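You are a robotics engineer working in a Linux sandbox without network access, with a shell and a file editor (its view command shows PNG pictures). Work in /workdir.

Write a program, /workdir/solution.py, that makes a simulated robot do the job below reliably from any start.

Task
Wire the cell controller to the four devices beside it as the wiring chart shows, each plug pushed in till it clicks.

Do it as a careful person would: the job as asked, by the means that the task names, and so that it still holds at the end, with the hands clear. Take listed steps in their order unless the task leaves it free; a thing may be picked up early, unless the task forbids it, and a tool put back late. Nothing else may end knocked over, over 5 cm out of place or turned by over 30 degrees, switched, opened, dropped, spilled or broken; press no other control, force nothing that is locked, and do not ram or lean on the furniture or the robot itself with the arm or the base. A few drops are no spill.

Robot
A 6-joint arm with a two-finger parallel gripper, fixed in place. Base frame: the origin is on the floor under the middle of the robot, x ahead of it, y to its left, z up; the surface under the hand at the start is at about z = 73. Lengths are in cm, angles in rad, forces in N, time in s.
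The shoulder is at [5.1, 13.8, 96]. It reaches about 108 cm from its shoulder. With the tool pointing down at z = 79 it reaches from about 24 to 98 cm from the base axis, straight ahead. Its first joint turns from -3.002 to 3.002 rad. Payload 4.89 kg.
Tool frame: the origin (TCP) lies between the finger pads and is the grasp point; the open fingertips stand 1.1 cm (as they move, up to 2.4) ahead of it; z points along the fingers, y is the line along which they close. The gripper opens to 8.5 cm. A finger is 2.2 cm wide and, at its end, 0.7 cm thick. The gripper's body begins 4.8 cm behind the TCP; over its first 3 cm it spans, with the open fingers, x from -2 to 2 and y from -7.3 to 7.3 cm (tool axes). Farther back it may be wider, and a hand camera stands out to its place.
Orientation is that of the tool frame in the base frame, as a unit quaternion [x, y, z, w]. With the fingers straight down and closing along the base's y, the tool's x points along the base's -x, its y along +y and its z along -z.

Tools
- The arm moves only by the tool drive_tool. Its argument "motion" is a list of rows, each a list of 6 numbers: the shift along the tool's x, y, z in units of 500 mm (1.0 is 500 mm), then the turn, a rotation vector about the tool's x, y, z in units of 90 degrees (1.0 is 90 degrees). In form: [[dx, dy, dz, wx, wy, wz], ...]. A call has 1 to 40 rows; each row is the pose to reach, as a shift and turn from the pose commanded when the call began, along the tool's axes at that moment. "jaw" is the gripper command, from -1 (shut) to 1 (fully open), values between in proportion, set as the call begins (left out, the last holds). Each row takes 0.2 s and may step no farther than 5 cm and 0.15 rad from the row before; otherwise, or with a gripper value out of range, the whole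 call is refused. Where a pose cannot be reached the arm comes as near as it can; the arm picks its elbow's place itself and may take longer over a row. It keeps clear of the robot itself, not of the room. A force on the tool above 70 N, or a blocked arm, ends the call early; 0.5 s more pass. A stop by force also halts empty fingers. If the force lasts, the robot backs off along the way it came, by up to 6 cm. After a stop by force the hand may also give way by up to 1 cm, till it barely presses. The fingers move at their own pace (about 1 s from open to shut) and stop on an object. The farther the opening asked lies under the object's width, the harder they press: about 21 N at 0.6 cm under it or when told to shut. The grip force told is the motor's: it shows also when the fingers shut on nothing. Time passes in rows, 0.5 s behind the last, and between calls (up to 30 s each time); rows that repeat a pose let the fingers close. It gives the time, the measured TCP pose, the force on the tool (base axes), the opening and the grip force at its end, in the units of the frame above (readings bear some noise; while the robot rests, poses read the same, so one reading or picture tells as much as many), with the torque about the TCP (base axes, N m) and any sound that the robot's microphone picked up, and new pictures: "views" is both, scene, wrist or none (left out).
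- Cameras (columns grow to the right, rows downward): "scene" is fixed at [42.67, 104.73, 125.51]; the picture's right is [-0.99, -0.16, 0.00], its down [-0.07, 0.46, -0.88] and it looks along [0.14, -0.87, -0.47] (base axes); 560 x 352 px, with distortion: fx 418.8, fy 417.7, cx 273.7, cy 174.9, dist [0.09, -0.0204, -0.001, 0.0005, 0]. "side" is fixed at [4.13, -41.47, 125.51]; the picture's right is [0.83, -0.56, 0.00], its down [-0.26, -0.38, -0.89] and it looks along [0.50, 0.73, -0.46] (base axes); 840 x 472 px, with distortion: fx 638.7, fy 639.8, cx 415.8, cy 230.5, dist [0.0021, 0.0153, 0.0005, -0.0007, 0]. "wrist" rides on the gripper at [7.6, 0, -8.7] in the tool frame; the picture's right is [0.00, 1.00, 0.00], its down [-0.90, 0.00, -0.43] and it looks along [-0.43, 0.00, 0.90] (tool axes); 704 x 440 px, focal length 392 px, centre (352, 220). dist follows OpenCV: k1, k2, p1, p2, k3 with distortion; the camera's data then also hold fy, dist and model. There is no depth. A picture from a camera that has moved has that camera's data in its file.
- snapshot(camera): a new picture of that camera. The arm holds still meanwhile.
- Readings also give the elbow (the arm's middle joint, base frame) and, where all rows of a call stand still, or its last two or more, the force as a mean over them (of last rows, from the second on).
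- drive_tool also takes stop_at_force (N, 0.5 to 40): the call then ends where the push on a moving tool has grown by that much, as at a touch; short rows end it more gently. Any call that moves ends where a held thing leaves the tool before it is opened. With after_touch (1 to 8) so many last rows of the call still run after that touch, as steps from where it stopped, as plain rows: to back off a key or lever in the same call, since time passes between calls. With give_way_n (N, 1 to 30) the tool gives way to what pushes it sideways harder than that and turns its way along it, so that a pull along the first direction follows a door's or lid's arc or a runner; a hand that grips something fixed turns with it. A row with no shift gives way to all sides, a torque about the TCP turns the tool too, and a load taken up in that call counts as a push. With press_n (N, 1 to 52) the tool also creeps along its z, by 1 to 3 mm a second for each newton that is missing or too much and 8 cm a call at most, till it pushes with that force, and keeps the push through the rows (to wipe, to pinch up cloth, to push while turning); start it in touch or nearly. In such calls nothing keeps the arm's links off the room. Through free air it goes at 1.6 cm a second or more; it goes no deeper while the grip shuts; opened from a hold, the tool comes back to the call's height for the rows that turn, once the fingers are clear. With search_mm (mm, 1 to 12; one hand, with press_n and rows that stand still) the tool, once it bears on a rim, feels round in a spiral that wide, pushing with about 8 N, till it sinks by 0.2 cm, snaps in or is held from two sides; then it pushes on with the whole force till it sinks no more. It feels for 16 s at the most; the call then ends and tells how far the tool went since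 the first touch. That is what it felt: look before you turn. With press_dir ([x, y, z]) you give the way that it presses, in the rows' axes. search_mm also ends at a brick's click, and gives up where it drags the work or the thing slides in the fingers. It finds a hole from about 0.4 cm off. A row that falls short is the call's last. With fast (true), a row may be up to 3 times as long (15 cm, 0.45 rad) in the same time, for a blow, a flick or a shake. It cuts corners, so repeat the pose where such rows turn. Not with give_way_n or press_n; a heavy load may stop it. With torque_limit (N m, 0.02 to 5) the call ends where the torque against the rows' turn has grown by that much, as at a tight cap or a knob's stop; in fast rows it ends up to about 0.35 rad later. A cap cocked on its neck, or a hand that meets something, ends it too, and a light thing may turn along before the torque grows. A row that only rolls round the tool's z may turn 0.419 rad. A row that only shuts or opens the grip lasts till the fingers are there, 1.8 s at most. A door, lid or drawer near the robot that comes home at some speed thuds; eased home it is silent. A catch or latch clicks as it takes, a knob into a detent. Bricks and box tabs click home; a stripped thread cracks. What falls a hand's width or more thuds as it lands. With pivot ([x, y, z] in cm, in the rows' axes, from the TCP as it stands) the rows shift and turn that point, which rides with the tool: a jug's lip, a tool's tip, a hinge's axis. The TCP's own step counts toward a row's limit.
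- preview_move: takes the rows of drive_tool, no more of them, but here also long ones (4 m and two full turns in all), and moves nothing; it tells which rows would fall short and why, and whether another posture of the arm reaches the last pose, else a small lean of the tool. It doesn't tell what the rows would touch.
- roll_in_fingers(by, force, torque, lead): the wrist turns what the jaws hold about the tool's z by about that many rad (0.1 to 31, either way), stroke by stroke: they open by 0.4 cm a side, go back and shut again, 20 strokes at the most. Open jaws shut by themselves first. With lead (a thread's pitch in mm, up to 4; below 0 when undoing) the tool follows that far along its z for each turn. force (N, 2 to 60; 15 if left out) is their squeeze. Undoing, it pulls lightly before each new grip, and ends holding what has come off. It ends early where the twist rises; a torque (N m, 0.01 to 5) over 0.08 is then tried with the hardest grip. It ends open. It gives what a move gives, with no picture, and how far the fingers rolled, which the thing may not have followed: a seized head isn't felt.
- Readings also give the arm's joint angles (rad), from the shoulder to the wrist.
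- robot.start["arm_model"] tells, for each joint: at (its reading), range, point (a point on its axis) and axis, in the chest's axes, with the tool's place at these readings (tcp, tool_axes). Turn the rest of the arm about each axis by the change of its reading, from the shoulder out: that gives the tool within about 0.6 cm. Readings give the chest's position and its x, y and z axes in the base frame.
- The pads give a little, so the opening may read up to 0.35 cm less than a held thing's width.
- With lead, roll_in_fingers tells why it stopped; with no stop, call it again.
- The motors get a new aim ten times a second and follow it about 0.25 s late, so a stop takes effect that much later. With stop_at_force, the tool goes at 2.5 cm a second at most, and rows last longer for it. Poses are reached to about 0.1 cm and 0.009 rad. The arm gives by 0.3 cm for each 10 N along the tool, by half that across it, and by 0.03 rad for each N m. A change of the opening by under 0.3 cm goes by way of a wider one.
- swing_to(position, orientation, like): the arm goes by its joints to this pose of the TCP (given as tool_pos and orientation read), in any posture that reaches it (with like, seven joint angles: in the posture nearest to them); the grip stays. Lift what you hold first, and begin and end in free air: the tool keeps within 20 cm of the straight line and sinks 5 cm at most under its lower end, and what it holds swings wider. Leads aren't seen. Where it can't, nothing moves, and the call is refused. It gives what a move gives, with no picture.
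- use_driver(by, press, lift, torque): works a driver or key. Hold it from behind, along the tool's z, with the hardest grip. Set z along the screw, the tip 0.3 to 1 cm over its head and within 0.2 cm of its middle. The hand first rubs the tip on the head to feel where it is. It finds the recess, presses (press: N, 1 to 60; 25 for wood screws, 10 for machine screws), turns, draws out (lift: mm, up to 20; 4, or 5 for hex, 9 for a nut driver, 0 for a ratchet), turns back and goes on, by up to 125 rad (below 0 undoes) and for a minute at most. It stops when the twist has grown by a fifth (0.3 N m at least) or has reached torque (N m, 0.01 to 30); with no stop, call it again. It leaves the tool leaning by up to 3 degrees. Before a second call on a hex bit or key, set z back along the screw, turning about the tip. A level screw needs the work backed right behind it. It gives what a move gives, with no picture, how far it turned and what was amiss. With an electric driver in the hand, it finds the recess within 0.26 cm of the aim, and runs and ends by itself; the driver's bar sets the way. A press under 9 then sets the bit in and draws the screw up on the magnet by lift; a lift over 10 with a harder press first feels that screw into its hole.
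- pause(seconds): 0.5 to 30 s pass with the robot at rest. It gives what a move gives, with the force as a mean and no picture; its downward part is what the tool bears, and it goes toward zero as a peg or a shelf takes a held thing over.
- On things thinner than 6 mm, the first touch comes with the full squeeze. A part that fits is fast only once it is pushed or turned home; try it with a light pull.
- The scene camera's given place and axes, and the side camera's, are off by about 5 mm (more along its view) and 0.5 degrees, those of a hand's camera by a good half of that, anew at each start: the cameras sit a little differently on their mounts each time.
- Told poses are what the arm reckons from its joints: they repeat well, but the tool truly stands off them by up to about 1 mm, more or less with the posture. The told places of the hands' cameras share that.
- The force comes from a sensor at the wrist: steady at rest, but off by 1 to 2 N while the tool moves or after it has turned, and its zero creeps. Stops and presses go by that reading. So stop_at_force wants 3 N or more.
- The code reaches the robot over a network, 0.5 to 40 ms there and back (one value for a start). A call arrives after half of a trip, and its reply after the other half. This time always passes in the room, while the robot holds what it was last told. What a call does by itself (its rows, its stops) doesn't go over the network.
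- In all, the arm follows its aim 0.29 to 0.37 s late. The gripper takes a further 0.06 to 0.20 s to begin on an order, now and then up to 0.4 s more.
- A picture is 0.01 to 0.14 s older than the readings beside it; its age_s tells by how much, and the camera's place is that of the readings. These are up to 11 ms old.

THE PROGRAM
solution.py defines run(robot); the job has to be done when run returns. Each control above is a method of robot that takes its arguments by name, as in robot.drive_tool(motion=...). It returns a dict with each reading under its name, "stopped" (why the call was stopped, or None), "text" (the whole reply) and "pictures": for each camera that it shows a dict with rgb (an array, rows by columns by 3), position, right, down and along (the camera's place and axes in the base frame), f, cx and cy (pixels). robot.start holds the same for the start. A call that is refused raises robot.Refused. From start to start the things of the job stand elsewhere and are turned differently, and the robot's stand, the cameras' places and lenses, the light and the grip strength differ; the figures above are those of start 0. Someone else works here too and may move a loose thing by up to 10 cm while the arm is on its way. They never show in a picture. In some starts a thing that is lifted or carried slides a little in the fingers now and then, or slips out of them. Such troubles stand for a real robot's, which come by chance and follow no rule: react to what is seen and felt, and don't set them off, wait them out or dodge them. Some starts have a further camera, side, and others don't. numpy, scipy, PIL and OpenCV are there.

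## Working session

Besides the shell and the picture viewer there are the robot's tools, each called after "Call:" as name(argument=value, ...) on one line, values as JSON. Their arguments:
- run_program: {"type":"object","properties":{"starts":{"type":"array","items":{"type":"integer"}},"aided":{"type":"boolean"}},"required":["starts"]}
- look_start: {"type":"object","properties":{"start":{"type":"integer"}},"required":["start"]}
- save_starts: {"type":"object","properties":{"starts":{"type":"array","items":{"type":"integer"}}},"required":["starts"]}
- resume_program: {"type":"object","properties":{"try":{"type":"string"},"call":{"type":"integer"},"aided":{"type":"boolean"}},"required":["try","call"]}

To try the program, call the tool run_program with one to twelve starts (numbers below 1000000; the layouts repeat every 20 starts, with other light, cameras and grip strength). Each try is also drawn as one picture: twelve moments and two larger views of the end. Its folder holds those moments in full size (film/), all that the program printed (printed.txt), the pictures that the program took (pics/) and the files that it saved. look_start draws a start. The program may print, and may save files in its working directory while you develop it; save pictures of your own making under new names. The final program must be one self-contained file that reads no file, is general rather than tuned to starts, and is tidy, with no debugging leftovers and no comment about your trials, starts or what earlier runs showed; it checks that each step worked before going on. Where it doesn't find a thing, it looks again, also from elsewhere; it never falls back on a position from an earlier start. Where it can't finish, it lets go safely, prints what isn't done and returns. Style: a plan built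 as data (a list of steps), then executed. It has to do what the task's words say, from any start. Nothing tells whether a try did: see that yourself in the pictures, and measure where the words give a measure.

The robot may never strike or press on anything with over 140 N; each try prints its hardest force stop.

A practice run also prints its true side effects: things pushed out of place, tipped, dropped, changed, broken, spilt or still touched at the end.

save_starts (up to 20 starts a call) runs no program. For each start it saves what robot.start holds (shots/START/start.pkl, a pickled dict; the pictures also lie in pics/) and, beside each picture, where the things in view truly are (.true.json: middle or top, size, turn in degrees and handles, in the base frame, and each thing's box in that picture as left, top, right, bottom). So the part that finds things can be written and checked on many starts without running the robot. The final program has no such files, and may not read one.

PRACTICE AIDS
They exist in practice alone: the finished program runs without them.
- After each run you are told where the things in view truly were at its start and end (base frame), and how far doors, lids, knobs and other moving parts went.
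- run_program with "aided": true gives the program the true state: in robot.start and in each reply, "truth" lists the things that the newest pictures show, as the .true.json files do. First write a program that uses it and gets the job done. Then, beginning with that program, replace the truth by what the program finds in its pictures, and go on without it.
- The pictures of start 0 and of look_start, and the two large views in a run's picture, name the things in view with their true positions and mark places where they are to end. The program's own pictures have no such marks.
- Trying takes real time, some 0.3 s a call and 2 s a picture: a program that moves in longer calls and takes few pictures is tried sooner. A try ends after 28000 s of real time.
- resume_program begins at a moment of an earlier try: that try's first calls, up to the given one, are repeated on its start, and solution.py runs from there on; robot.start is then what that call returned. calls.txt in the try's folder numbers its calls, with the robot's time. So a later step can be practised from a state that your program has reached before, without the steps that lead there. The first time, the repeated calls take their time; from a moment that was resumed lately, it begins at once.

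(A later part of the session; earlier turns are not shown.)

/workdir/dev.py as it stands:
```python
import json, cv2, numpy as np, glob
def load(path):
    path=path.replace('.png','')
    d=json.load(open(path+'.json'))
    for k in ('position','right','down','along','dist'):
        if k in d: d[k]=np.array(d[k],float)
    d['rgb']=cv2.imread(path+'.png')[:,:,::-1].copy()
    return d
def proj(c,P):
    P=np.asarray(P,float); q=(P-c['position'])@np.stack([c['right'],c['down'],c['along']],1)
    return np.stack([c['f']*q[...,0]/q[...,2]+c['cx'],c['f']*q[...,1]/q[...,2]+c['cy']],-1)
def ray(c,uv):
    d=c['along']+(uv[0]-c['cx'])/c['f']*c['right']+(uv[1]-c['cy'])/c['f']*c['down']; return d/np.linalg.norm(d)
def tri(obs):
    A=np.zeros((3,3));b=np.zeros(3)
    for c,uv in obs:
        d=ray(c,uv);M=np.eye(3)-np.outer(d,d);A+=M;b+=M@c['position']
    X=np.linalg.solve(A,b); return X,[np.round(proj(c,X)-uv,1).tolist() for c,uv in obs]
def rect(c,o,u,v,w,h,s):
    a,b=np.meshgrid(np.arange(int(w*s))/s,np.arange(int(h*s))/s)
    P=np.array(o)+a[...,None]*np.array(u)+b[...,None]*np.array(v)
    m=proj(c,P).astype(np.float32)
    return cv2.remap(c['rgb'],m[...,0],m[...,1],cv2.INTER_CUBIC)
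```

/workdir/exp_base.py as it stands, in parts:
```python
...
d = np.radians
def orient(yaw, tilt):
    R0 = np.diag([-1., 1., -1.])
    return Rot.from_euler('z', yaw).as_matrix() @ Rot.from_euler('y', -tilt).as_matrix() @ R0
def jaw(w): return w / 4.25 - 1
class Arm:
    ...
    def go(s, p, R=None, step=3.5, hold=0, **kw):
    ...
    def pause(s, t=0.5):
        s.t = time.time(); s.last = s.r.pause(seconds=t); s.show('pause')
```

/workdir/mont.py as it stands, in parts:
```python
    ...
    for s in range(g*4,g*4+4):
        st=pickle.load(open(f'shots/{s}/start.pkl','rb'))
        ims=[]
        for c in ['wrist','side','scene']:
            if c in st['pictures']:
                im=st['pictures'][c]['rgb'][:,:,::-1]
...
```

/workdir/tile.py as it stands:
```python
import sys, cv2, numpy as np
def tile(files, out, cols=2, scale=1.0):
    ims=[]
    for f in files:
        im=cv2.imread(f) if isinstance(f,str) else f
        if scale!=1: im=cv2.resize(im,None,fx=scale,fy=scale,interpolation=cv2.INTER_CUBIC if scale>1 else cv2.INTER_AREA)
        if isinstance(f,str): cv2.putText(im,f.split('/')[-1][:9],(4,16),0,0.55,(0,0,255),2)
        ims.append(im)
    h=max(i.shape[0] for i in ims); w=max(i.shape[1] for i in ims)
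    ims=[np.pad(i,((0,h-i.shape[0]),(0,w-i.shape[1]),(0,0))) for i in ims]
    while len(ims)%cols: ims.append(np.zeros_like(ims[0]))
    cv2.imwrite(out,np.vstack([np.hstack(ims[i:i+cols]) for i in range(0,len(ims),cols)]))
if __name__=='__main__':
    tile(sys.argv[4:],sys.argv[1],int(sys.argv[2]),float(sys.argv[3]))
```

Call:
run_program(starts=[0])

```text
start 0: the program ran to its end; ended at 25 s after 16 calls; force stops 0; side effects: none; picture: runs/003_start0/film.png
truly, at the start (base frame, cm): blue lead middle [41.9, 46.2, 73.3]; blue plug middle [52.4, 51.3, 73.7], turned -75.0 degrees; blue plug middle [53.5, 47.0, 73.7], turned -75.0 degrees; green lead middle [52.9, 55.1, 73.3]; green plug middle [63.1, 51.5, 73.7], turned -106.0 degrees; green plug middle [61.8, 47.3, 73.7], turned -106.0 degrees; red lead middle [44.5, 39.5, 73.3]; red plug middle [55.7, 42.3, 73.7], turned -87.0 degrees; red plug middle [55.9, 37.9, 73.7], turned -87.0 degrees; orange lead middle [52.2, 25.7, 73.4]; orange plug middle [63.5, 24.1, 73.7], turned -107.0 degrees; orange plug middle [62.2, 19.9, 73.7], turned -109.0 degrees; black lead middle [48.3, 32.2, 73.4]; black plug middle [60.0, 33.4, 73.7], turned -94.0 degrees; black plug middle [59.5, 29.2, 73.7], turned -94.0 degrees; purple lead middle [52.4, -7.8, 73.3]
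truly, at the end (base frame, cm): blue lead middle [48.3, 41.3, 73.5]; blue plug middle [52.4, 51.3, 73.7], turned -74.0 degrees; blue plug middle [63.2, 40.8, 73.7], turned -84.0 degrees; green lead middle [52.9, 55.1, 73.3]; green plug middle [63.1, 51.5, 73.7], turned -106.0 degrees; green plug middle [61.8, 47.3, 73.7], turned -106.0 degrees; red lead middle [44.5, 39.5, 73.3]; red plug middle [55.7, 42.3, 73.7], turned -87.0 degrees; red plug middle [55.9, 37.9, 73.7], turned -87.0 degrees; orange lead middle [52.2, 25.7, 73.4]; orange plug middle [63.5, 24.1, 73.7], turned -107.0 degrees; orange plug middle [62.2, 19.9, 73.7], turned -109.0 degrees; black lead middle [48.3, 32.2, 73.4]; black plug middle [60.0, 33.4, 73.7], turned -94.0 degrees; black plug middle [59.5, 29.2, 73.7], turned -94.0 degrees; purple lead middle [52.4, -7.8, 73.3]
 err [-0.04  0.03 -0.06] [-0.001  0.    -0.001] F [1.0, -0.5, -0.2] T [0.04, 0.13, 0.04] g 3.2 0.0 ['mean force: [1.0, -0.18, -0.05]'] real 0.8
3 go t 6.3 p [52.26, 46.66, 75.72] err [ 0.02 -0.   -0.04] [-0.001  0.    -0.001] F [-0.3, 0.5, 0.1] T [-0.08, -0.04, -0.03] g 3.2 0.1 [] real 2.7
4 go t 7.8 p [52.25, 46.66, 75.73] err [ 0.01 -0.   -0.03] [-0.001  0.    -0.001] F [-0.1, 0.5, 0.4] T [-0.07, -0.01, -0.02] g 1.6 20.9 ['mean force: [-0.1, 0.39, 0.22]'] real 3.0
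5 go t 9.0 p [52.23, 46.66, 78.26] err [-0.01 -0.    0.  ] [-0.001  0.    -0.001] F [-0.4, 0.3, -0.2] T [-0.05, -0.03, -0.02] g 1.6 20.9 [] real 3.6
6 go t 11.1 p [60.07, 40.46, 78.2] err [ 0.03 -0.02  0.04] [ 0.002 -0.001  0.   ] F [-1.0, 0.8, 0.2] T [-0.12, -0.1, -0.04] g 1.6 21.4 [] real 5.9
7 go t 12.7 p [62.05, 40.43, 77.61] err [ 0.01 -0.05 -0.05] [ 0.002 -0.001  0.   ] F [-1.0, 0.5, 0.1] T [-0.08, -0.11, -0.01] g 1.6 20.6 ['mean force: [-0.96, 0.42, 0.15]'] real 4.2
8 go t 14.0 p [62.24, 40.45, 77.6] err [ 0.   -0.03 -0.06] [ 0.002 -0.001  0.   ] F [-1.3, 0.4, 0.1] T [-0.06, -0.15, -0.02] g 1.6 20.7 ['mean force: [-1.31, 0.29, 0.0]'] real 1.8
9 go t 15.2 p [62.42, 40.48, 77.59] err [-0.02  0.   -0.07] [ 0.002 -0.001  0.   ] F [-1.3, 0.4, 0.1] T [-0.05, -0.17, -0.02] g 1.6 20.7 ['mean force: [-1.12, 0.23, 0.01]'] real 1.7
10 go t 16.4 p [62.64, 40.44, 77.6] err [ 0.   -0.04 -0.06] [ 0.002 -0.001  0.002] F [-2.5, 0.6, 0.2] T [-0.04, -0.12, -0.01] g 1.6 21.0 ['mean force: [-2.12, 0.5, 0.41]'] real 3.8
11 go t 17.7 p [62.66, 40.46, 77.6] err [-0.18 -0.02 -0.06] [0.    0.001 0.   ] F [-7.3, 0.2, 0.8] T [-0.14, -0.04, -0.1] g 1.6 20.6 ['mean force: [-7.07, -0.17, 1.0]'] real 1.4
12 go t 18.9 p [62.69, 40.49, 77.6] err [-0.35  0.01 -0.06] [0.   0.01 0.  ] F [-12.3, 0.3, 0.9] T [-0.08, 0.13, -0.08] g 1.6 20.7 ['mean force: [-12.41, -0.63, 1.7]'] real 1.7
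13 go t 20.2 p [62.7, 40.52, 77.58] err [-0.54  0.04 -0.08] [0.    0.012 0.   ] F [-17.6, -0.4, 2.6] T [-0.07, 0.17, -0.12] g 1.6 21.2 ['mean force: [-17.65, -0.5, 2.84]'] real 2.6
14 go t 22.2 p [62.66, 40.51, 77.58] err [-0.58  0.03 -0.08] [0.    0.012 0.   ] F [-1.1, 0.3, 0.4] T [-0.04, -0.13, -0.01] g 2.6 0.1 ['mean force: [-1.03, 0.32, 0.39]'] real 4.0
15 go t 23.5 p [62.24, 40.47, 85.61] err [ 0.   -0.01 -0.05] [0.002 0.003 0.   ] F [-0.7, 0.2, 0.3] T [-0.03, -0.08, -0.01] g 2.6 0.1 [] real 2.8
16 go t 25.1 p [55.01, 45.04, 92.0] err [0.01 0.04 0.  ] [-0.002 -0.004  0.   ] F [-0.8, -0.2, -0.8] T [0.09, -0.07, -0.03] g 8.48 0.0 [] real 2.4
```

```bash
cd /workdir; P=runs/003_start0/pics; head -3 runs/003_start0/printed.txt; python3 tile.py v/a.png 2 1 $(ls $P/*wrist.png | sed -n '3,5p;7,11p')
```

```text
1 go t 3.1 p [52.19, 46.73, 79.71] err [-0.05  0.07 -0.05] [-0.003  0.    -0.002] F [0.9, 0.1, -0.2] T [-0.01, 0.1, 0.01] g 3.2 0.1 [] real 3.4
2 pause t 4.1 p [52.2, 46.69, 79.7] err [-0.04  0.03 -0.06] [-0.001  0.    -0.001] F [1.0, -0.5, -0.2] T [0.04, 0.13, 0.04] g 3.2 0.0 ['mean force: [1.0, -0.18, -0.05]'] real 0.8
3 go t 6.3 p [52.26, 46.66, 75.72] err [ 0.02 -0.   -0.04] [-0.001  0.    -0.001] F [-0.3, 0.5, 0.1] T [-0.08, -0.04, -0.03] g 3.2 0.1 [] real 2.7
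```

View /workdir/v/a.png

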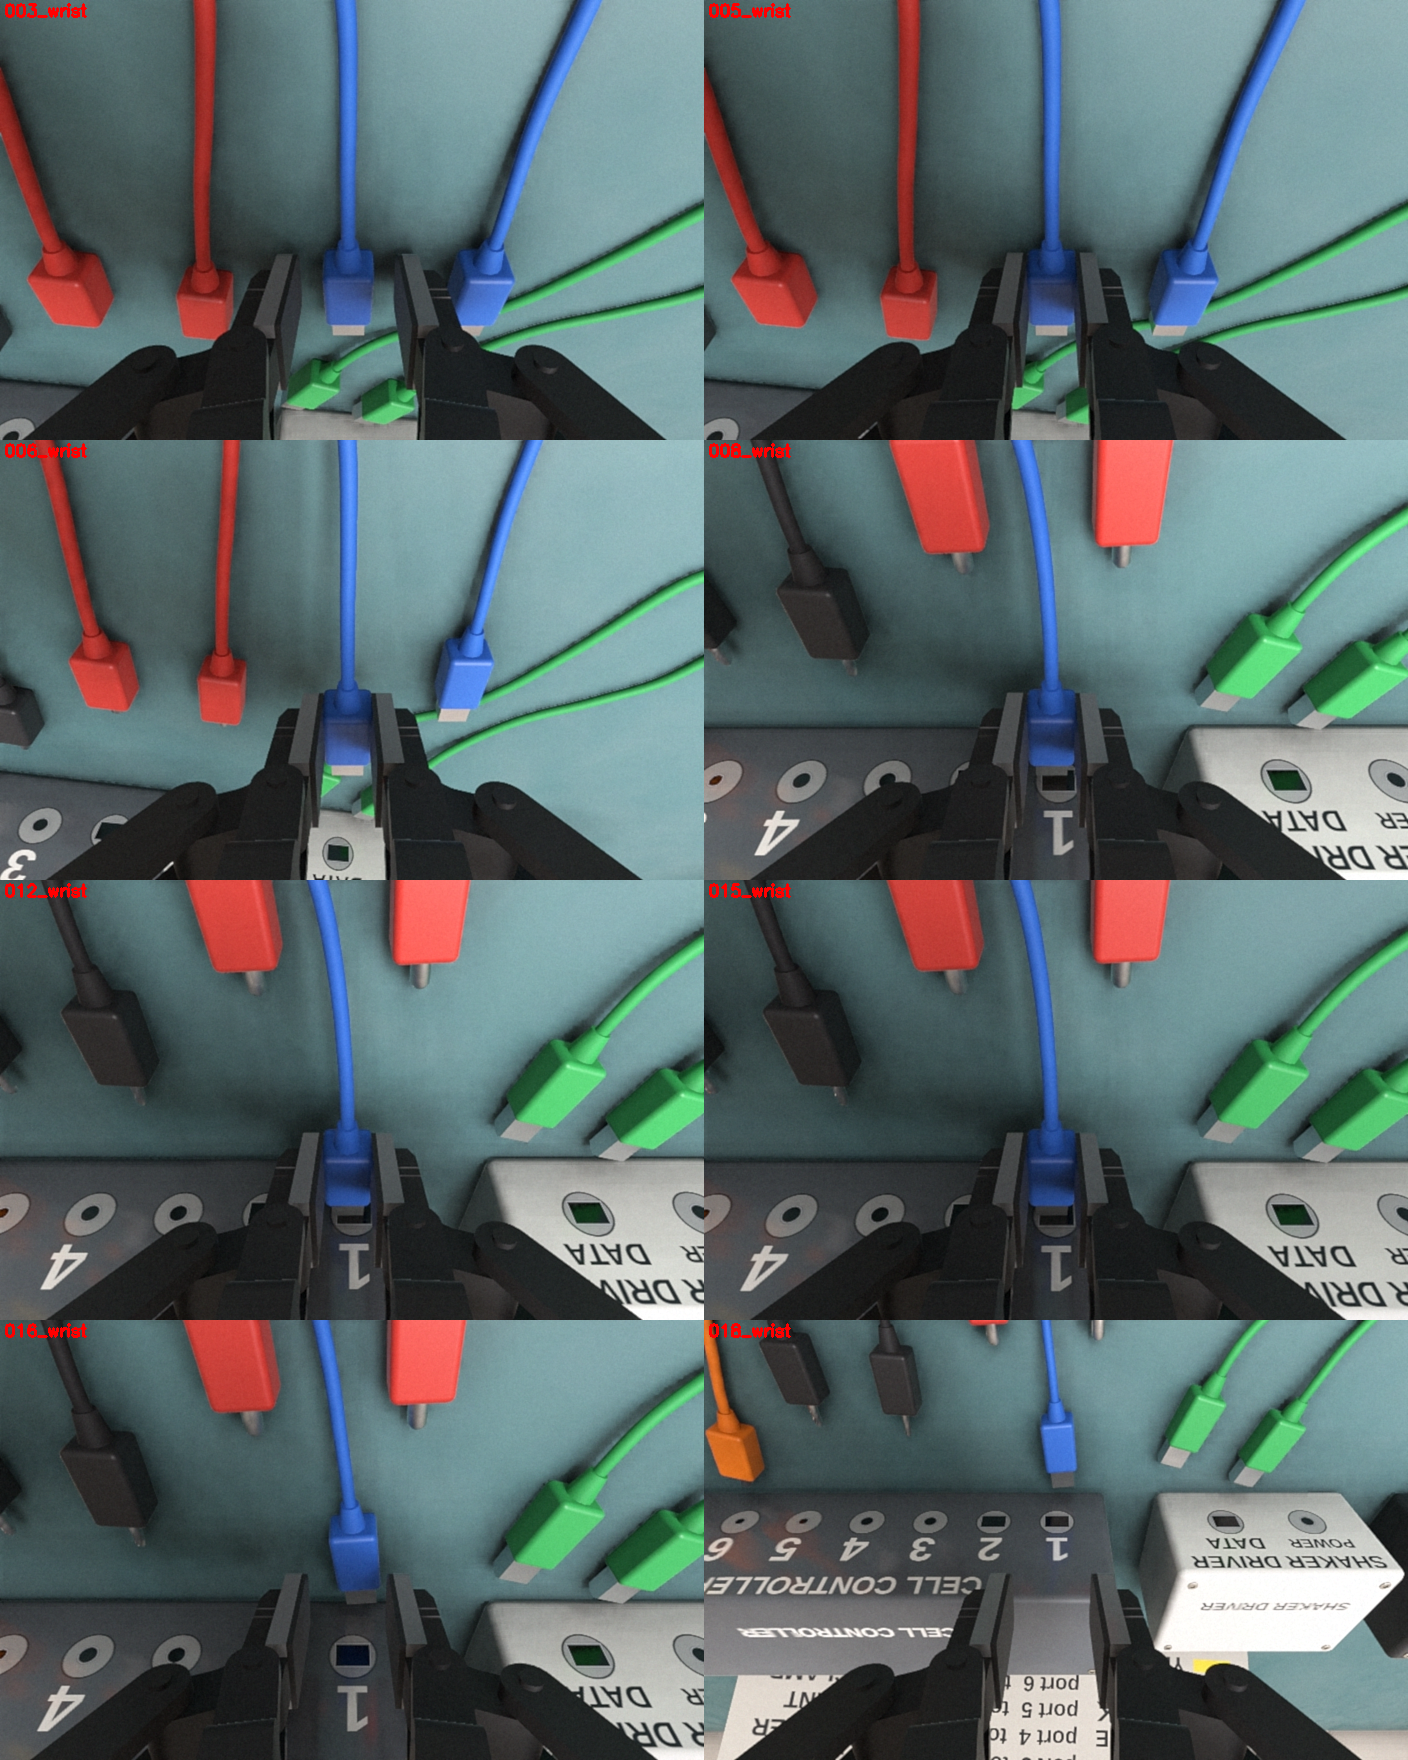

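```bash
cd /workdir; cat exp_base.py > solution.py; cat >> solution.py <<'E'
def run(robot):
    a = Arm(robot)
    R = orient(0, d(20))
    a.go(a.p + [0.3, 0, 0], R, hold=1)
    fw = list(a.R.T @ [1, 0, 0])
    r = a.go(a.p, hold=2, press_n=15, press_dir=fw, search_mm=4, views='wrist')
    print(r['text'])
    a.pause()
    r = a.go(a.p, hold=5, press_n=25, press_dir=fw, views='wrist')
    print(r['text'])
    a.pause()
    a.go(a.p + [-0.3, 0, 0], hold=2)
    a.go(a.p + [-0.2, 0, 0], hold=2)
    a.go(a.p + [0.2, 0, 0], hold=2)
    a.go(a.p, jaw=jaw(2.6), views='wrist')
    a.go(a.p + [-1, 0, 8], views='both')
E
```

```text
(no output)
```

Call:
resume_program(try="003_start0", call=7)

```text
start 0: the program ran to its end; ended at 31 s after 10 calls; force stops 0; side effects: none; picture: runs/004_start0/film.png
truly, at the start (base frame, cm): blue lead middle [41.9, 46.2, 73.3]; blue plug middle [52.4, 51.3, 73.7], turned -75.0 degrees; blue plug middle [53.5, 47.0, 73.7], turned -75.0 degrees; green lead middle [52.9, 55.1, 73.3]; green plug middle [63.1, 51.5, 73.7], turned -106.0 degrees; green plug middle [61.8, 47.3, 73.7], turned -106.0 degrees; red lead middle [44.5, 39.5, 73.3]; red plug middle [55.7, 42.3, 73.7], turned -87.0 degrees; red plug middle [55.9, 37.9, 73.7], turned -87.0 degrees; orange lead middle [52.2, 25.7, 73.4]; orange plug middle [63.5, 24.1, 73.7], turned -107.0 degrees; orange plug middle [62.2, 19.9, 73.7], turned -109.0 degrees; black lead middle [48.3, 32.2, 73.4]; black plug middle [60.0, 33.4, 73.7], turned -94.0 degrees; black plug middle [59.5, 29.2, 73.7], turned -94.0 degrees; purple lead middle [52.4, -7.8, 73.3]
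truly, at the end (base frame, cm): blue lead middle [49.8, 41.4, 74.0]; blue plug middle [52.4, 51.3, 73.7], turned -75.0 degrees; blue plug middle [65.3, 40.7, 75.8], turned -90.0 degrees; green lead middle [52.9, 55.1, 73.3]; green plug middle [63.1, 51.5, 73.7], turned -106.0 degrees; green plug middle [61.8, 47.3, 73.7], turned -106.0 degrees; red lead middle [44.5, 39.5, 73.3]; red plug middle [55.7, 42.3, 73.7], turned -87.0 degrees; red plug middle [55.9, 37.9, 73.7], turned -87.0 degrees; orange lead middle [52.2, 25.7, 73.4]; orange plug middle [63.5, 24.1, 73.7], turned -107.0 degrees; orange plug middle [62.2, 19.9, 73.7], turned -109.0 degrees; black lead middle [48.3, 32.2, 73.4]; black plug middle [60.0, 33.4, 73.7], turned -94.0 degrees; black plug middle [59.5, 29.2, 73.7], turned -94.0 degrees; purple lead middle [52.4, -7.8, 73.3]
.69, 77.9]
orientation: [-0.001, 0.989, -0.002, 0.15]
contact_force: [-2.0, 0.5, -0.2]
mean force: [-8.37, 0.34, 1.71]
wrist_torque: [-0.05, -0.15, 0.0]
grip_width: 1.6
grip_force: 21.1
joint angles: [0.469, 0.726, 0.0, 1.693, 2.691, 1.709, 0.45]
elbow: [30.89, 13.4, 127.83]
joints allow a turn about the tool's z of: [2.618, -3.491]
the tool went since the first touch: [1.37, 0.23, 0.27]
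chest position: [0.01, 0.0, 95.99]
chest axes: [[1.0, -0.0001, 0.0], [0.0001, 1.0, 0.0], [0.0, 0.0, 1.0]]
heard: snap
stopped in row 3: it sank and bears again, or is held from two sides; the commanded pose is now the measured one
3 pause t 21.6 p [64.05, 40.69, 77.9] err [-0.01  0.    0.  ] [0. 0. 0.] F [-2.0, 0.3, 0.0] T [-0.06, -0.18, -0.01] g 1.6 20.4 ['mean force: [-2.15, 0.24, 0.08]'] real 1.4
4 go t 23.4 p [64.11, 40.71, 77.87] err [ 0.05  0.02 -0.03] [-0.002  0.016 -0.002] F [-24.0, -2.9, 5.2] T [-0.11, 0.19, -0.09] g 1.6 21.1 ['mean force: [-20.58, -2.39, 4.58]'] real 3.7
t: 23.4
tool_pos: [64.11, 40.71, 77.87]
orientation: [0.0, 0.99, -0.003, 0.142]
contact_force: [-24.0, -2.9, 5.2]
mean force: [-20.58, -2.39, 4.58]
wrist_torque: [-0.11, 0.19, -0.09]
grip_width: 1.6
grip_force: 21.1
joint angles: [0.466, 0.73, 0.0, 1.679, 2.662, 1.703, 0.449]
elbow: [31.03, 13.4, 127.7]
joints allow a turn about the tool's z of: [2.618, -3.491]
chest position: [-0.05, -0.01, 95.99]
chest axes: [[1.0, 0.0, 0.0006], [0.0, 1.0, 0.0001], [-0.0006, -0.0001, 1.0]]
5 pause t 24.4 p [64.11, 40.71, 77.87] err [0. 0. 0.] [0. 0. 0.] F [-24.1, -2.8, 5.1] T [-0.13, 0.18, -0.1] g 1.6 21.1 ['mean force: [-24.11, -2.86, 5.05]'] real 1.3
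6 go t 25.7 p [64.1, 40.7, 77.86] err [ 0.29 -0.01 -0.01] [-0.    -0.004  0.002] F [-15.5, -0.5, 2.4] T [-0.09, 0.1, -0.04] g 1.6 20.5 ['mean force: [-15.63, -0.62, 2.44]'] real 1.5
7 go t 26.9 p [64.09, 40.7, 77.84] err [ 0.48 -0.01 -0.03] [ 0.002 -0.008  0.002] F [-9.4, -1.1, 1.5] T [-0.08, 0.04, -0.04] g 1.6 20.3 ['mean force: [-9.79, 0.27, 1.44]'] real 2.4
8 go t 28.1 p [64.09, 40.7, 77.85] err [ 0.28 -0.01 -0.02] [ 0.002 -0.006  0.   ] F [-15.3, -0.6, 2.7] T [-0.06, 0.06, -0.04] g 1.6 21.1 ['mean force: [-15.24, -0.71, 2.93]'] real 1.3
9 go t 29.6 p [64.09, 40.7, 77.85] err [ 0.28 -0.01 -0.02] [ 0.002 -0.006  0.002] F [-0.9, 0.3, 0.3] T [-0.04, -0.11, -0.01] g 2.6 0.1 ['mean force: [-0.96, 0.4, 0.39]'] real 2.3
10 go t 30.9 p [63.49, 40.72, 85.79] err [ 0.68  0.01 -0.08] [ 0.004 -0.014  0.003] F [-1.0, 0.5, 0.0] T [-0.06, -0.14, -0.04] g 2.6 0.1 [] real 2.7
```

```bash
cd /workdir; cat > colstat.py <<'E'
from dev import *
import pickle, collections
S=collections.defaultdict(list)
for s in range(20):
    c=load(f'shots/{s}/pics/000_wrist')
    T=json.load(open(f'shots/{s}/pics/000_wrist.true.json'))['things']
    hsv=cv2.cvtColor(c['rgb'],cv2.COLOR_RGB2HSV)
    m=(hsv[...,0]>75)&(hsv[...,0]<102)&(hsv[...,1]>35)
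    tab=np.median(c['rgb'][m],0)
    out=[]
    seen=set()
    for t in T:
        if 'plug' in t['name'] and t['name'] not in seen:
            uv=proj(c,np.array(t['centre'])+[0,0,.5]).round().astype(int)
            if 3<uv[0]<700 and 3<uv[1]<270:
                seen.add(t['name']); out.append((t['name'][:3],np.median(c['rgb'][uv[1]-2:uv[1]+3,uv[0]-2:uv[0]+3].reshape(-1,3),0).astype(int).tolist()))
    print(s,tab,out)
E
python3 colstat.py; python3 tile.py v/a.png 2 1.5 runs/004_start0/pics/$(ls runs/004_start0/pics | grep wrist.png | tail -1) runs/004_start0/pics/$(ls runs/004_start0/pics | grep scene.png | tail -1); ls runs/004_start0/pics runs/004_start0; grep -E "^[0-9]+ go" runs/004_start0/printed.txt | head -3
```

```text
0 [106. 139. 141.] [('blu', [129, 174, 255]), ('gre', [108, 221, 135]), ('red', [254, 128, 123]), ('ora', [255, 174, 96]), ('bla', [97, 95, 98])]
1 [ 85. 108. 100.] [('blu', [61, 101, 170]), ('gre', [70, 157, 80]), ('red', [194, 62, 50]), ('ora', [188, 95, 28]), ('bla', [49, 44, 40])]
2 [ 93. 126. 131.] [('blu', [63, 104, 193]), ('gre', [77, 186, 106])]
3 [118. 150. 146.] []
4 [117. 148. 144.] []
5 [71. 97. 93.] [('gre', [117, 199, 130]), ('red', [217, 129, 120]), ('ora', [216, 158, 102]), ('bla', [114, 115, 110])]
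6 [111. 151. 156.] [('ora', [254, 198, 125]), ('bla', [96, 109, 115])]
7 [107. 142. 138.] [('ora', [255, 215, 144]), ('bla', [92, 92, 92])]
8 [ 79. 108. 110.] [('red', [224, 92, 86]), ('ora', [245, 147, 69]), ('bla', [78, 79, 81])]
9 [109. 144. 141.] [('blu', [133, 172, 248]), ('gre', [127, 229, 146]), ('red', [246, 97, 88]), ('ora', [255, 159, 73]), ('bla', [65, 64, 63])]
10 [100. 139. 143.] []
11 [110. 148. 151.] []
12 [108. 145. 142.] []
13 [104. 134. 134.] [('ora', [255, 166, 96]), ('bla', [90, 88, 89])]
14 [ 90. 119. 112.] [('blu', [109, 153, 231]), ('red', [229, 95, 83]), ('ora', [253, 152, 68]), ('bla', [92, 92, 86])]
15 [ 90. 119. 110.] []
16 [128. 158. 148.] [('blu', [110, 159, 246]), ('gre', [130, 238, 138]), ('red', [255, 115, 100]), ('ora', [255, 149, 54]), ('bla', [75, 68, 63])]
17 [121. 144. 135.] []
18 [109. 141. 140.] []
19 [106. 137. 138.] []
runs/004_start0:
calls.txt
film
film.png
pics
printed.txt
solution.py

runs/004_start0/pics:
009_wrist.json
009_wrist.png
012_wrist.json
012_wrist.png
015_wrist.json
015_wrist.png
021_wrist.json
021_wrist.png
022_scene.json
022_scene.png
022_wrist.json
022_wrist.png
1 go t 13.8 p [62.36, 40.48, 77.6] err [0.02 0.05 0.01] [ 0.002 -0.003  0.   ] F [-1.4, 0.2, 0.1] T [-0.04, -0.15, 0.0] g 1.6 20.9 [] real 1.7
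2 go t 20.6 p [64.06, 40.69, 77.9] err [1.72 0.26 0.31] [-0.004  0.048  0.001] F [-2.0, 0.5, -0.2] T [-0.05, -0.15, 0.0] g 1.6 21.1 ['mean force: [-8.37, 0.34, 1.71]', 'the tool went since the first touch: [1.37, 0.23, 0.27]', 'heard: snap', 'stopped in row 3: it sank and bears again, or is held from two sides; the commanded pose is now the measured one'] real 15.0
4 go t 23.4 p [64.11, 40.71, 77.87] err [ 0.05  0.02 -0.03] [-0.002  0.016 -0.002] F [-24.0, -2.9, 5.2] T [-0.11, 0.19, -0.09] g 1.6 21.1 ['mean force: [-20.58, -2.39, 4.58]'] real 3.7
```

View /workdir/runs/004_start0/film.png

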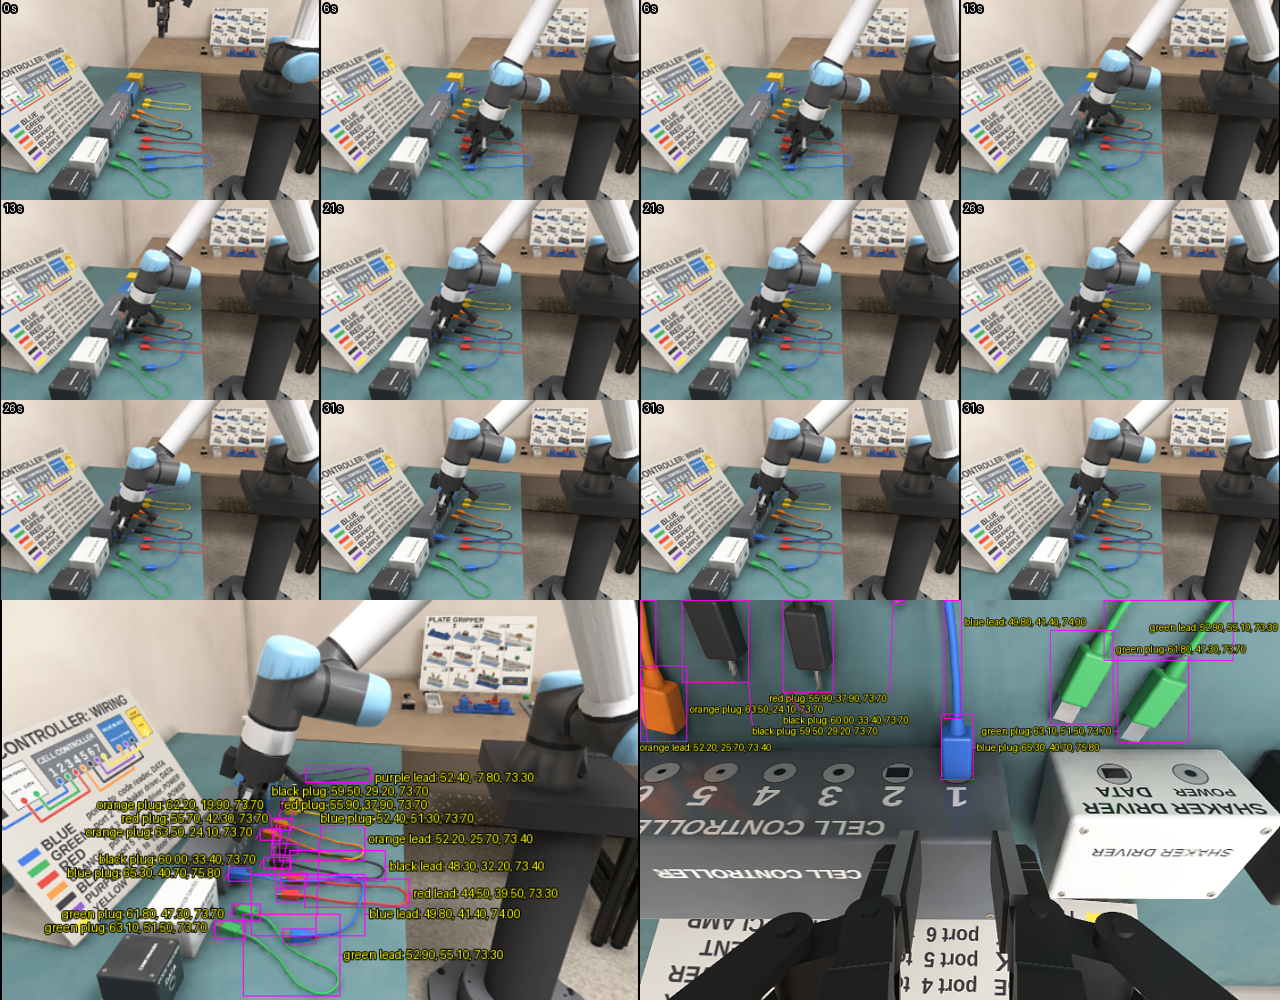

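```bash
mkdir -p /workdir/src; cd /workdir
cat > src/00_head.py <<'E'
"""Wire the cell controller to the four devices beside it, as the wiring chart shows.

Lengths are in cm, angles in rad, forces in N. The row frame has its origin on the table under the
middle of the controller's face, x into the faces, y to the left and z up. A plug's frame has its
origin in the middle of the body and x toward the tip.
"""
import itertools
from dataclasses import dataclass, field

import cv2
import numpy as np
from scipy.optimize import least_squares
from scipy.spatial.transform import Rotation

# The wiring chart: lead, controller port, device, socket of that device.
CHART = [
    ("blue", "1", "code reader", "DATA"),
    ("green", "2", "shaker driver", "DATA"),
    ("red", "3", "shaker driver", "POWER"),
    ("orange", "4", "valve block", "POWER"),
    ("black", "5", "valve block", "VENT"),
    ("purple", "6", "valve block", "CLAMP"),
    ("yellow", "7", "door monitor", "SIGNAL"),
]

# The housings from left to right: width, depth, height, socket pitch, sockets from left to right.
HOUSINGS = {
    "code reader": (6.8, 7.0, 7.0, 0.0, {"DATA": "data"}),
    "shaker driver": (10.8, 7.0, 6.5, 4.4, {"POWER": "power", "DATA": "data"}),
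    "controller": (25.6, 7.0, 8.0, 3.4, {"1": "data", "2": "data", "3": "power", "4": "power",
                                         "5": "signal", "6": "signal", "7": "signal"}),
    "valve block": (12.8, 7.0, 6.5, 3.8, {"POWER": "power", "CLAMP": "signal", "VENT": "signal"}),
    "door monitor": (6.8, 7.0, 7.0, 0.0, {"SIGNAL": "signal"}),
}
TABLE_Z = 73.0          # first guess; the sockets give the real height
SOCKET_HEIGHT = 2.8
BEZEL_RADIUS = 0.9
HOLE = {"data": (0.63, 0.43), "power": (0.31, 0.31), "signal": (0.21, 0.21)}   # half sizes

BODY = np.array([1.4, 0.8, 0.7])        # half sizes of a plug's body
RELIEF = 0.9                            # length of the strain relief behind it
TIP = {"data": 1.3, "power": 0.9, "signal": 1.4}
KIND = {lead: HOUSINGS["controller"][4][port] for lead, port, _, _ in CHART}

UP = np.array([0.0, 0.0, 1.0])
deg = np.radians


class Trouble(Exception):
    """A step did not work."""


def turn(axis, angle):
    return Rotation.from_euler(axis, angle).as_matrix()


def rotation(vector):
    return Rotation.from_rotvec(vector).as_matrix()


def rotvec(matrix):
    return Rotation.from_matrix(matrix).as_rotvec()


def unit(v):
    return v / (np.linalg.norm(v, axis=-1, keepdims=True) + 1e-12)


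def wrap(angle):
    return (angle + np.pi) % (2 * np.pi) - np.pi


def heading(yaw):
    return np.array([np.cos(yaw), np.sin(yaw), 0.0])


def hand(yaw, tilt):
    """Tool axes with the fingers down and leaning toward the heading yaw; the camera trails."""
    return turn("z", yaw) @ turn("y", -tilt) @ np.diag([-1.0, 1.0, -1.0])


E
cat > src/10_view.py <<'E'
# ---------------------------------------------------------------- pictures

TABLE_RGB = np.array([105.0, 140.0, 138.0])
HUES = {"red": (-22, 14), "orange": (14, 42), "yellow": (42, 75), "green": (105, 155),
        "blue": (205, 245), "purple": (252, 300)}


class View:
    """One picture with its camera. `mount` corrects a told camera pose by a shift and a turn."""

    def __init__(self, picture, mount=None, opening=None):
        self.rgb = np.asarray(picture["rgb"])
        self.told_position = np.array(picture["position"], float)
        self.told_axes = Rotation.from_matrix(
            np.stack([picture[k] for k in ("right", "down", "along")], 1)).as_matrix()
        self.focal = np.array([picture["f"], picture.get("fy", picture["f"])], float)
        self.centre = np.array([picture["cx"], picture["cy"]], float)
        self.dist = np.array(picture["dist"], float) if "dist" in picture else None
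        self.opening = opening
        self.set_mount(np.zeros(6) if mount is None else mount)
        self._colours = None

    def set_mount(self, mount):
        self.position = self.told_position + self.told_axes @ mount[:3]
        self.axes = self.told_axes @ rotation(mount[3:])

    def depth(self, points):
        return (points - self.position) @ self.axes[:, 2]

    def project(self, points):
        """Pixels of points; the lens distortion of the fixed cameras is left out."""
        q = (np.asarray(points) - self.position) @ self.axes
        return q[..., :2] / np.maximum(q[..., 2:], 1e-3) * self.focal + self.centre

    def ray(self, pixel):
        xy = (np.asarray(pixel, float) - self.centre) / self.focal
        if self.dist is not None:
            xy = cv2.undistortPoints(xy.reshape(-1, 1, 2), np.eye(3), self.dist).reshape(xy.shape)
        return np.concatenate([xy, np.ones_like(xy[..., :1])], -1) @ self.axes.T

    def hit(self, pixel, point, normal=UP):
        """Where the rays through pixels meet a plane."""
        ray = self.ray(pixel)
        return self.position + ray * (((point - self.position) @ normal) / (ray @ normal))[..., None]

    def sample(self, image, points, outside=0):
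        uv = self.project(points).astype(np.float32)
        return cv2.remap(image, uv[..., 0], uv[..., 1], cv2.INTER_LINEAR,
                         borderMode=cv2.BORDER_CONSTANT, borderValue=outside)

    def inside(self, points, margin=0):
        uv = self.project(points)
        size = np.array(self.rgb.shape[1::-1])
        return np.all((uv >= margin) & (uv <= size - 1 - margin), -1)

    def colours(self):
        """Masks of the table and of the leads' colours, with the table as the white balance."""
        if self._colours is None:
            rgb = cv2.GaussianBlur(self.rgb.astype(np.float32), (0, 0), 0.7)
            hue, sat, val = cv2.split(cv2.cvtColor(rgb, cv2.COLOR_RGB2HSV))
            teal = (hue > 145) & (hue < 203) & (sat > 0.12) & (sat < 0.5) & (val > 40)
            if teal.sum() > 500:
                gain = TABLE_RGB / np.median(rgb[teal], 0)
                rgb = rgb * (gain / gain.mean()).astype(np.float32) ** 0.7
                hue, sat, val = cv2.split(cv2.cvtColor(rgb, cv2.COLOR_RGB2HSV))
            vivid = (sat > 0.3) & (sat * val > 25)
            masks = {name: vivid & ((hue - low) % 360 < high - low) for name, (low, high) in HUES.items()}
            masks["table"] = (hue > 155) & (hue < 203) & (sat > 0.12) & (sat < 0.55)
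            self._colours = masks
        return self._colours


E
cat > src/20_coarse.py <<'E'
def guess_rows(view):
    """Rough places of the row, best first, from the blue valve block and the yellow door monitor
    beside it: (score, middle of the valve block's face on the table, yaw)."""
    masks = view.colours()

    def blobs(mask, least, most):
        mask = cv2.morphologyEx(mask.astype(np.uint8), cv2.MORPH_CLOSE, np.ones((3, 3), np.uint8))
        mask = cv2.morphologyEx(mask, cv2.MORPH_OPEN, np.ones((7, 7), np.uint8))
        count, labels, stats, centres = cv2.connectedComponentsWithStats(mask)
        for k in range(1, count):
            place = view.hit(centres[k], UP * (TABLE_Z + 3.6))
            depth = view.depth(place)
            area = stats[k, cv2.CC_STAT_AREA] * (depth / view.focal[0]) ** 2
            if 10 < depth < 200 and least < area < most and np.hypot(*place[:2]) < 125:
                blob = (labels == k).astype(np.uint8)
                ring = cv2.dilate(blob, np.ones((15, 15), np.uint8)) > cv2.dilate(blob, np.ones((5, 5), np.uint8))
                yield place, area, masks["table"][ring].mean()

    guesses = []
    for (blue, blue_area, blue_table), (yellow, yellow_area, yellow_table) in itertools.product(
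            blobs(masks["blue"], 25, 220), list(blobs(masks["yellow"], 20, 150))):
        left = blue - yellow
        yaw = np.arctan2(-left[0], left[1])
        if 9 < np.linalg.norm(left) < 19 and heading(yaw) @ blue > 0:
            face = blue - 3.3 * heading(yaw)
            score = (blue_table + yellow_table) * min(blue_area / 100, 1) * min(yellow_area / 65, 1)
            guesses.append((score, np.array([face[0], face[1], TABLE_Z]), yaw))
    return sorted(guesses, key=lambda g: -g[0])


E
cat > build.sh <<'E'
#!/bin/bash
# build.sh [extra files]: concatenates src into main.py, and main.py + extras into solution.py
cd /workdir; cat src/*.py > main.py; cat main.py "$@" > solution.py
E
chmod +x build.sh; ./build.sh; python3 - <<'E'
import pickle
from main import *
for s in range(20):
    st=pickle.load(open(f'shots/{s}/start.pkl','rb'))
    print(s,[ (c,[(round(g[0],2),g[1][:2].round(1).tolist(),round(np.degrees(g[2]))) for g in guess_rows(View(p))]) for c,p in st['pictures'].items()].__repr__().replace('np.float64',''))
E
```

```text
0 [('scene', [((0.38), [68.1, 5.6], 3)]), ('wrist', [((1.12), [67.7, 7.8], -7)]), ('side', [((1.28), [66.3, 8.9], 1)])]
1 [('scene', [((1.5), [76.5, 4.0], 0)]), ('wrist', []), ('side', [((0.19), [74.5, 3.5], 10)])]
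2 [('scene', [((0.6), [71.5, -5.2], 1)]), ('wrist', []), ('side', [])]
3 [('scene', [((0.8), [67.0, 9.9], -1)]), ('wrist', []), ('side', [])]
4 [('scene', [((0.38), [72.4, 4.5], 5)]), ('wrist', []), ('side', [((1.2), [71.2, 8.6], 1)])]
5 [('scene', [((0.44), [67.6, 2.9], 4)]), ('wrist', [((1.74), [67.0, 8.1], -1), ((0.0), [107.8, 24.8], -5)]), ('side', [((0.9), [66.5, 8.0], 2)])]
6 [('scene', [((1.54), [66.9, 10.0], 0)]), ('wrist', [((0.59), [66.7, 4.2], 0)]), ('side', [((0.79), [65.8, 8.7], 2)])]
7 [('scene', [((1.29), [77.3, -1.1], -1)]), ('wrist', [((0.44), [75.4, -5.7], 11), ((0.3), [76.1, 3.8], 3)]), ('side', [((0.46), [76.7, -2.9], 4)])]
8 [('scene', [((0.65), [67.7, -4.0], -1)]), ('wrist', [((1.64), [67.5, -6.6], -2)]), ('side', [((0.13), [65.0, -9.1], 9)])]
9 [('scene', [((1.65), [61.1, 2.9], -1)]), ('wrist', [((0.9), [62.1, 2.7], -2)]), ('side', [((0.68), [61.1, 2.1], 3)])]
10 [('scene', [((1.27), [71.6, 8.7], 1)]), ('wrist', []), ('side', [((0.19), [69.9, 7.9], 9)])]
11 [('scene', [((0.47), [76.4, 1.4], 3)]), ('wrist', []), ('side', [((1.46), [76.9, 4.1], 0)])]
12 [('scene', [((1.2), [82.5, -2.1], 0)]), ('wrist', []), ('side', [((0.58), [81.2, -2.3], 3)])]
13 [('scene', [((0.97), [49.8, -37.4], -45)]), ('wrist', [((1.63), [50.2, -39.3], -48)]), ('side', [((0.51), [47.5, -38.9], -41)])]
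14 [('scene', [((0.92), [72.2, 3.9], 2)]), ('wrist', [((1.5), [72.4, 3.1], -1)]), ('side', [((0.33), [72.1, 1.3], 3)])]
15 [('scene', [((1.45), [61.6, 1.4], -1), ((0.0), [110.8, 40.5], -9)]), ('wrist', []), ('side', [((0.39), [61.7, 1.5], 0)])]
16 [('scene', [((0.4), [71.4, 4.0], -1)]), ('wrist', [((0.53), [68.1, 7.4], -7)]), ('side', [((1.27), [67.7, 8.9], -1), ((0.0), [109.3, 45.9], -6)])]
17 [('scene', [((0.42), [68.5, 18.0], -6)]), ('wrist', []), ('side', [((0.38), [66.4, 13.0], -1)])]
18 [('scene', [((0.89), [82.2, 10.4], 2)]), ('wrist', []), ('side', [((0.49), [80.7, 6.6], 4)])]
19 [('scene', [((0.78), [58.0, -41.0], -43)]), ('wrist', []), ('side', [((0.48), [58.7, -40.8], -40)])]
```

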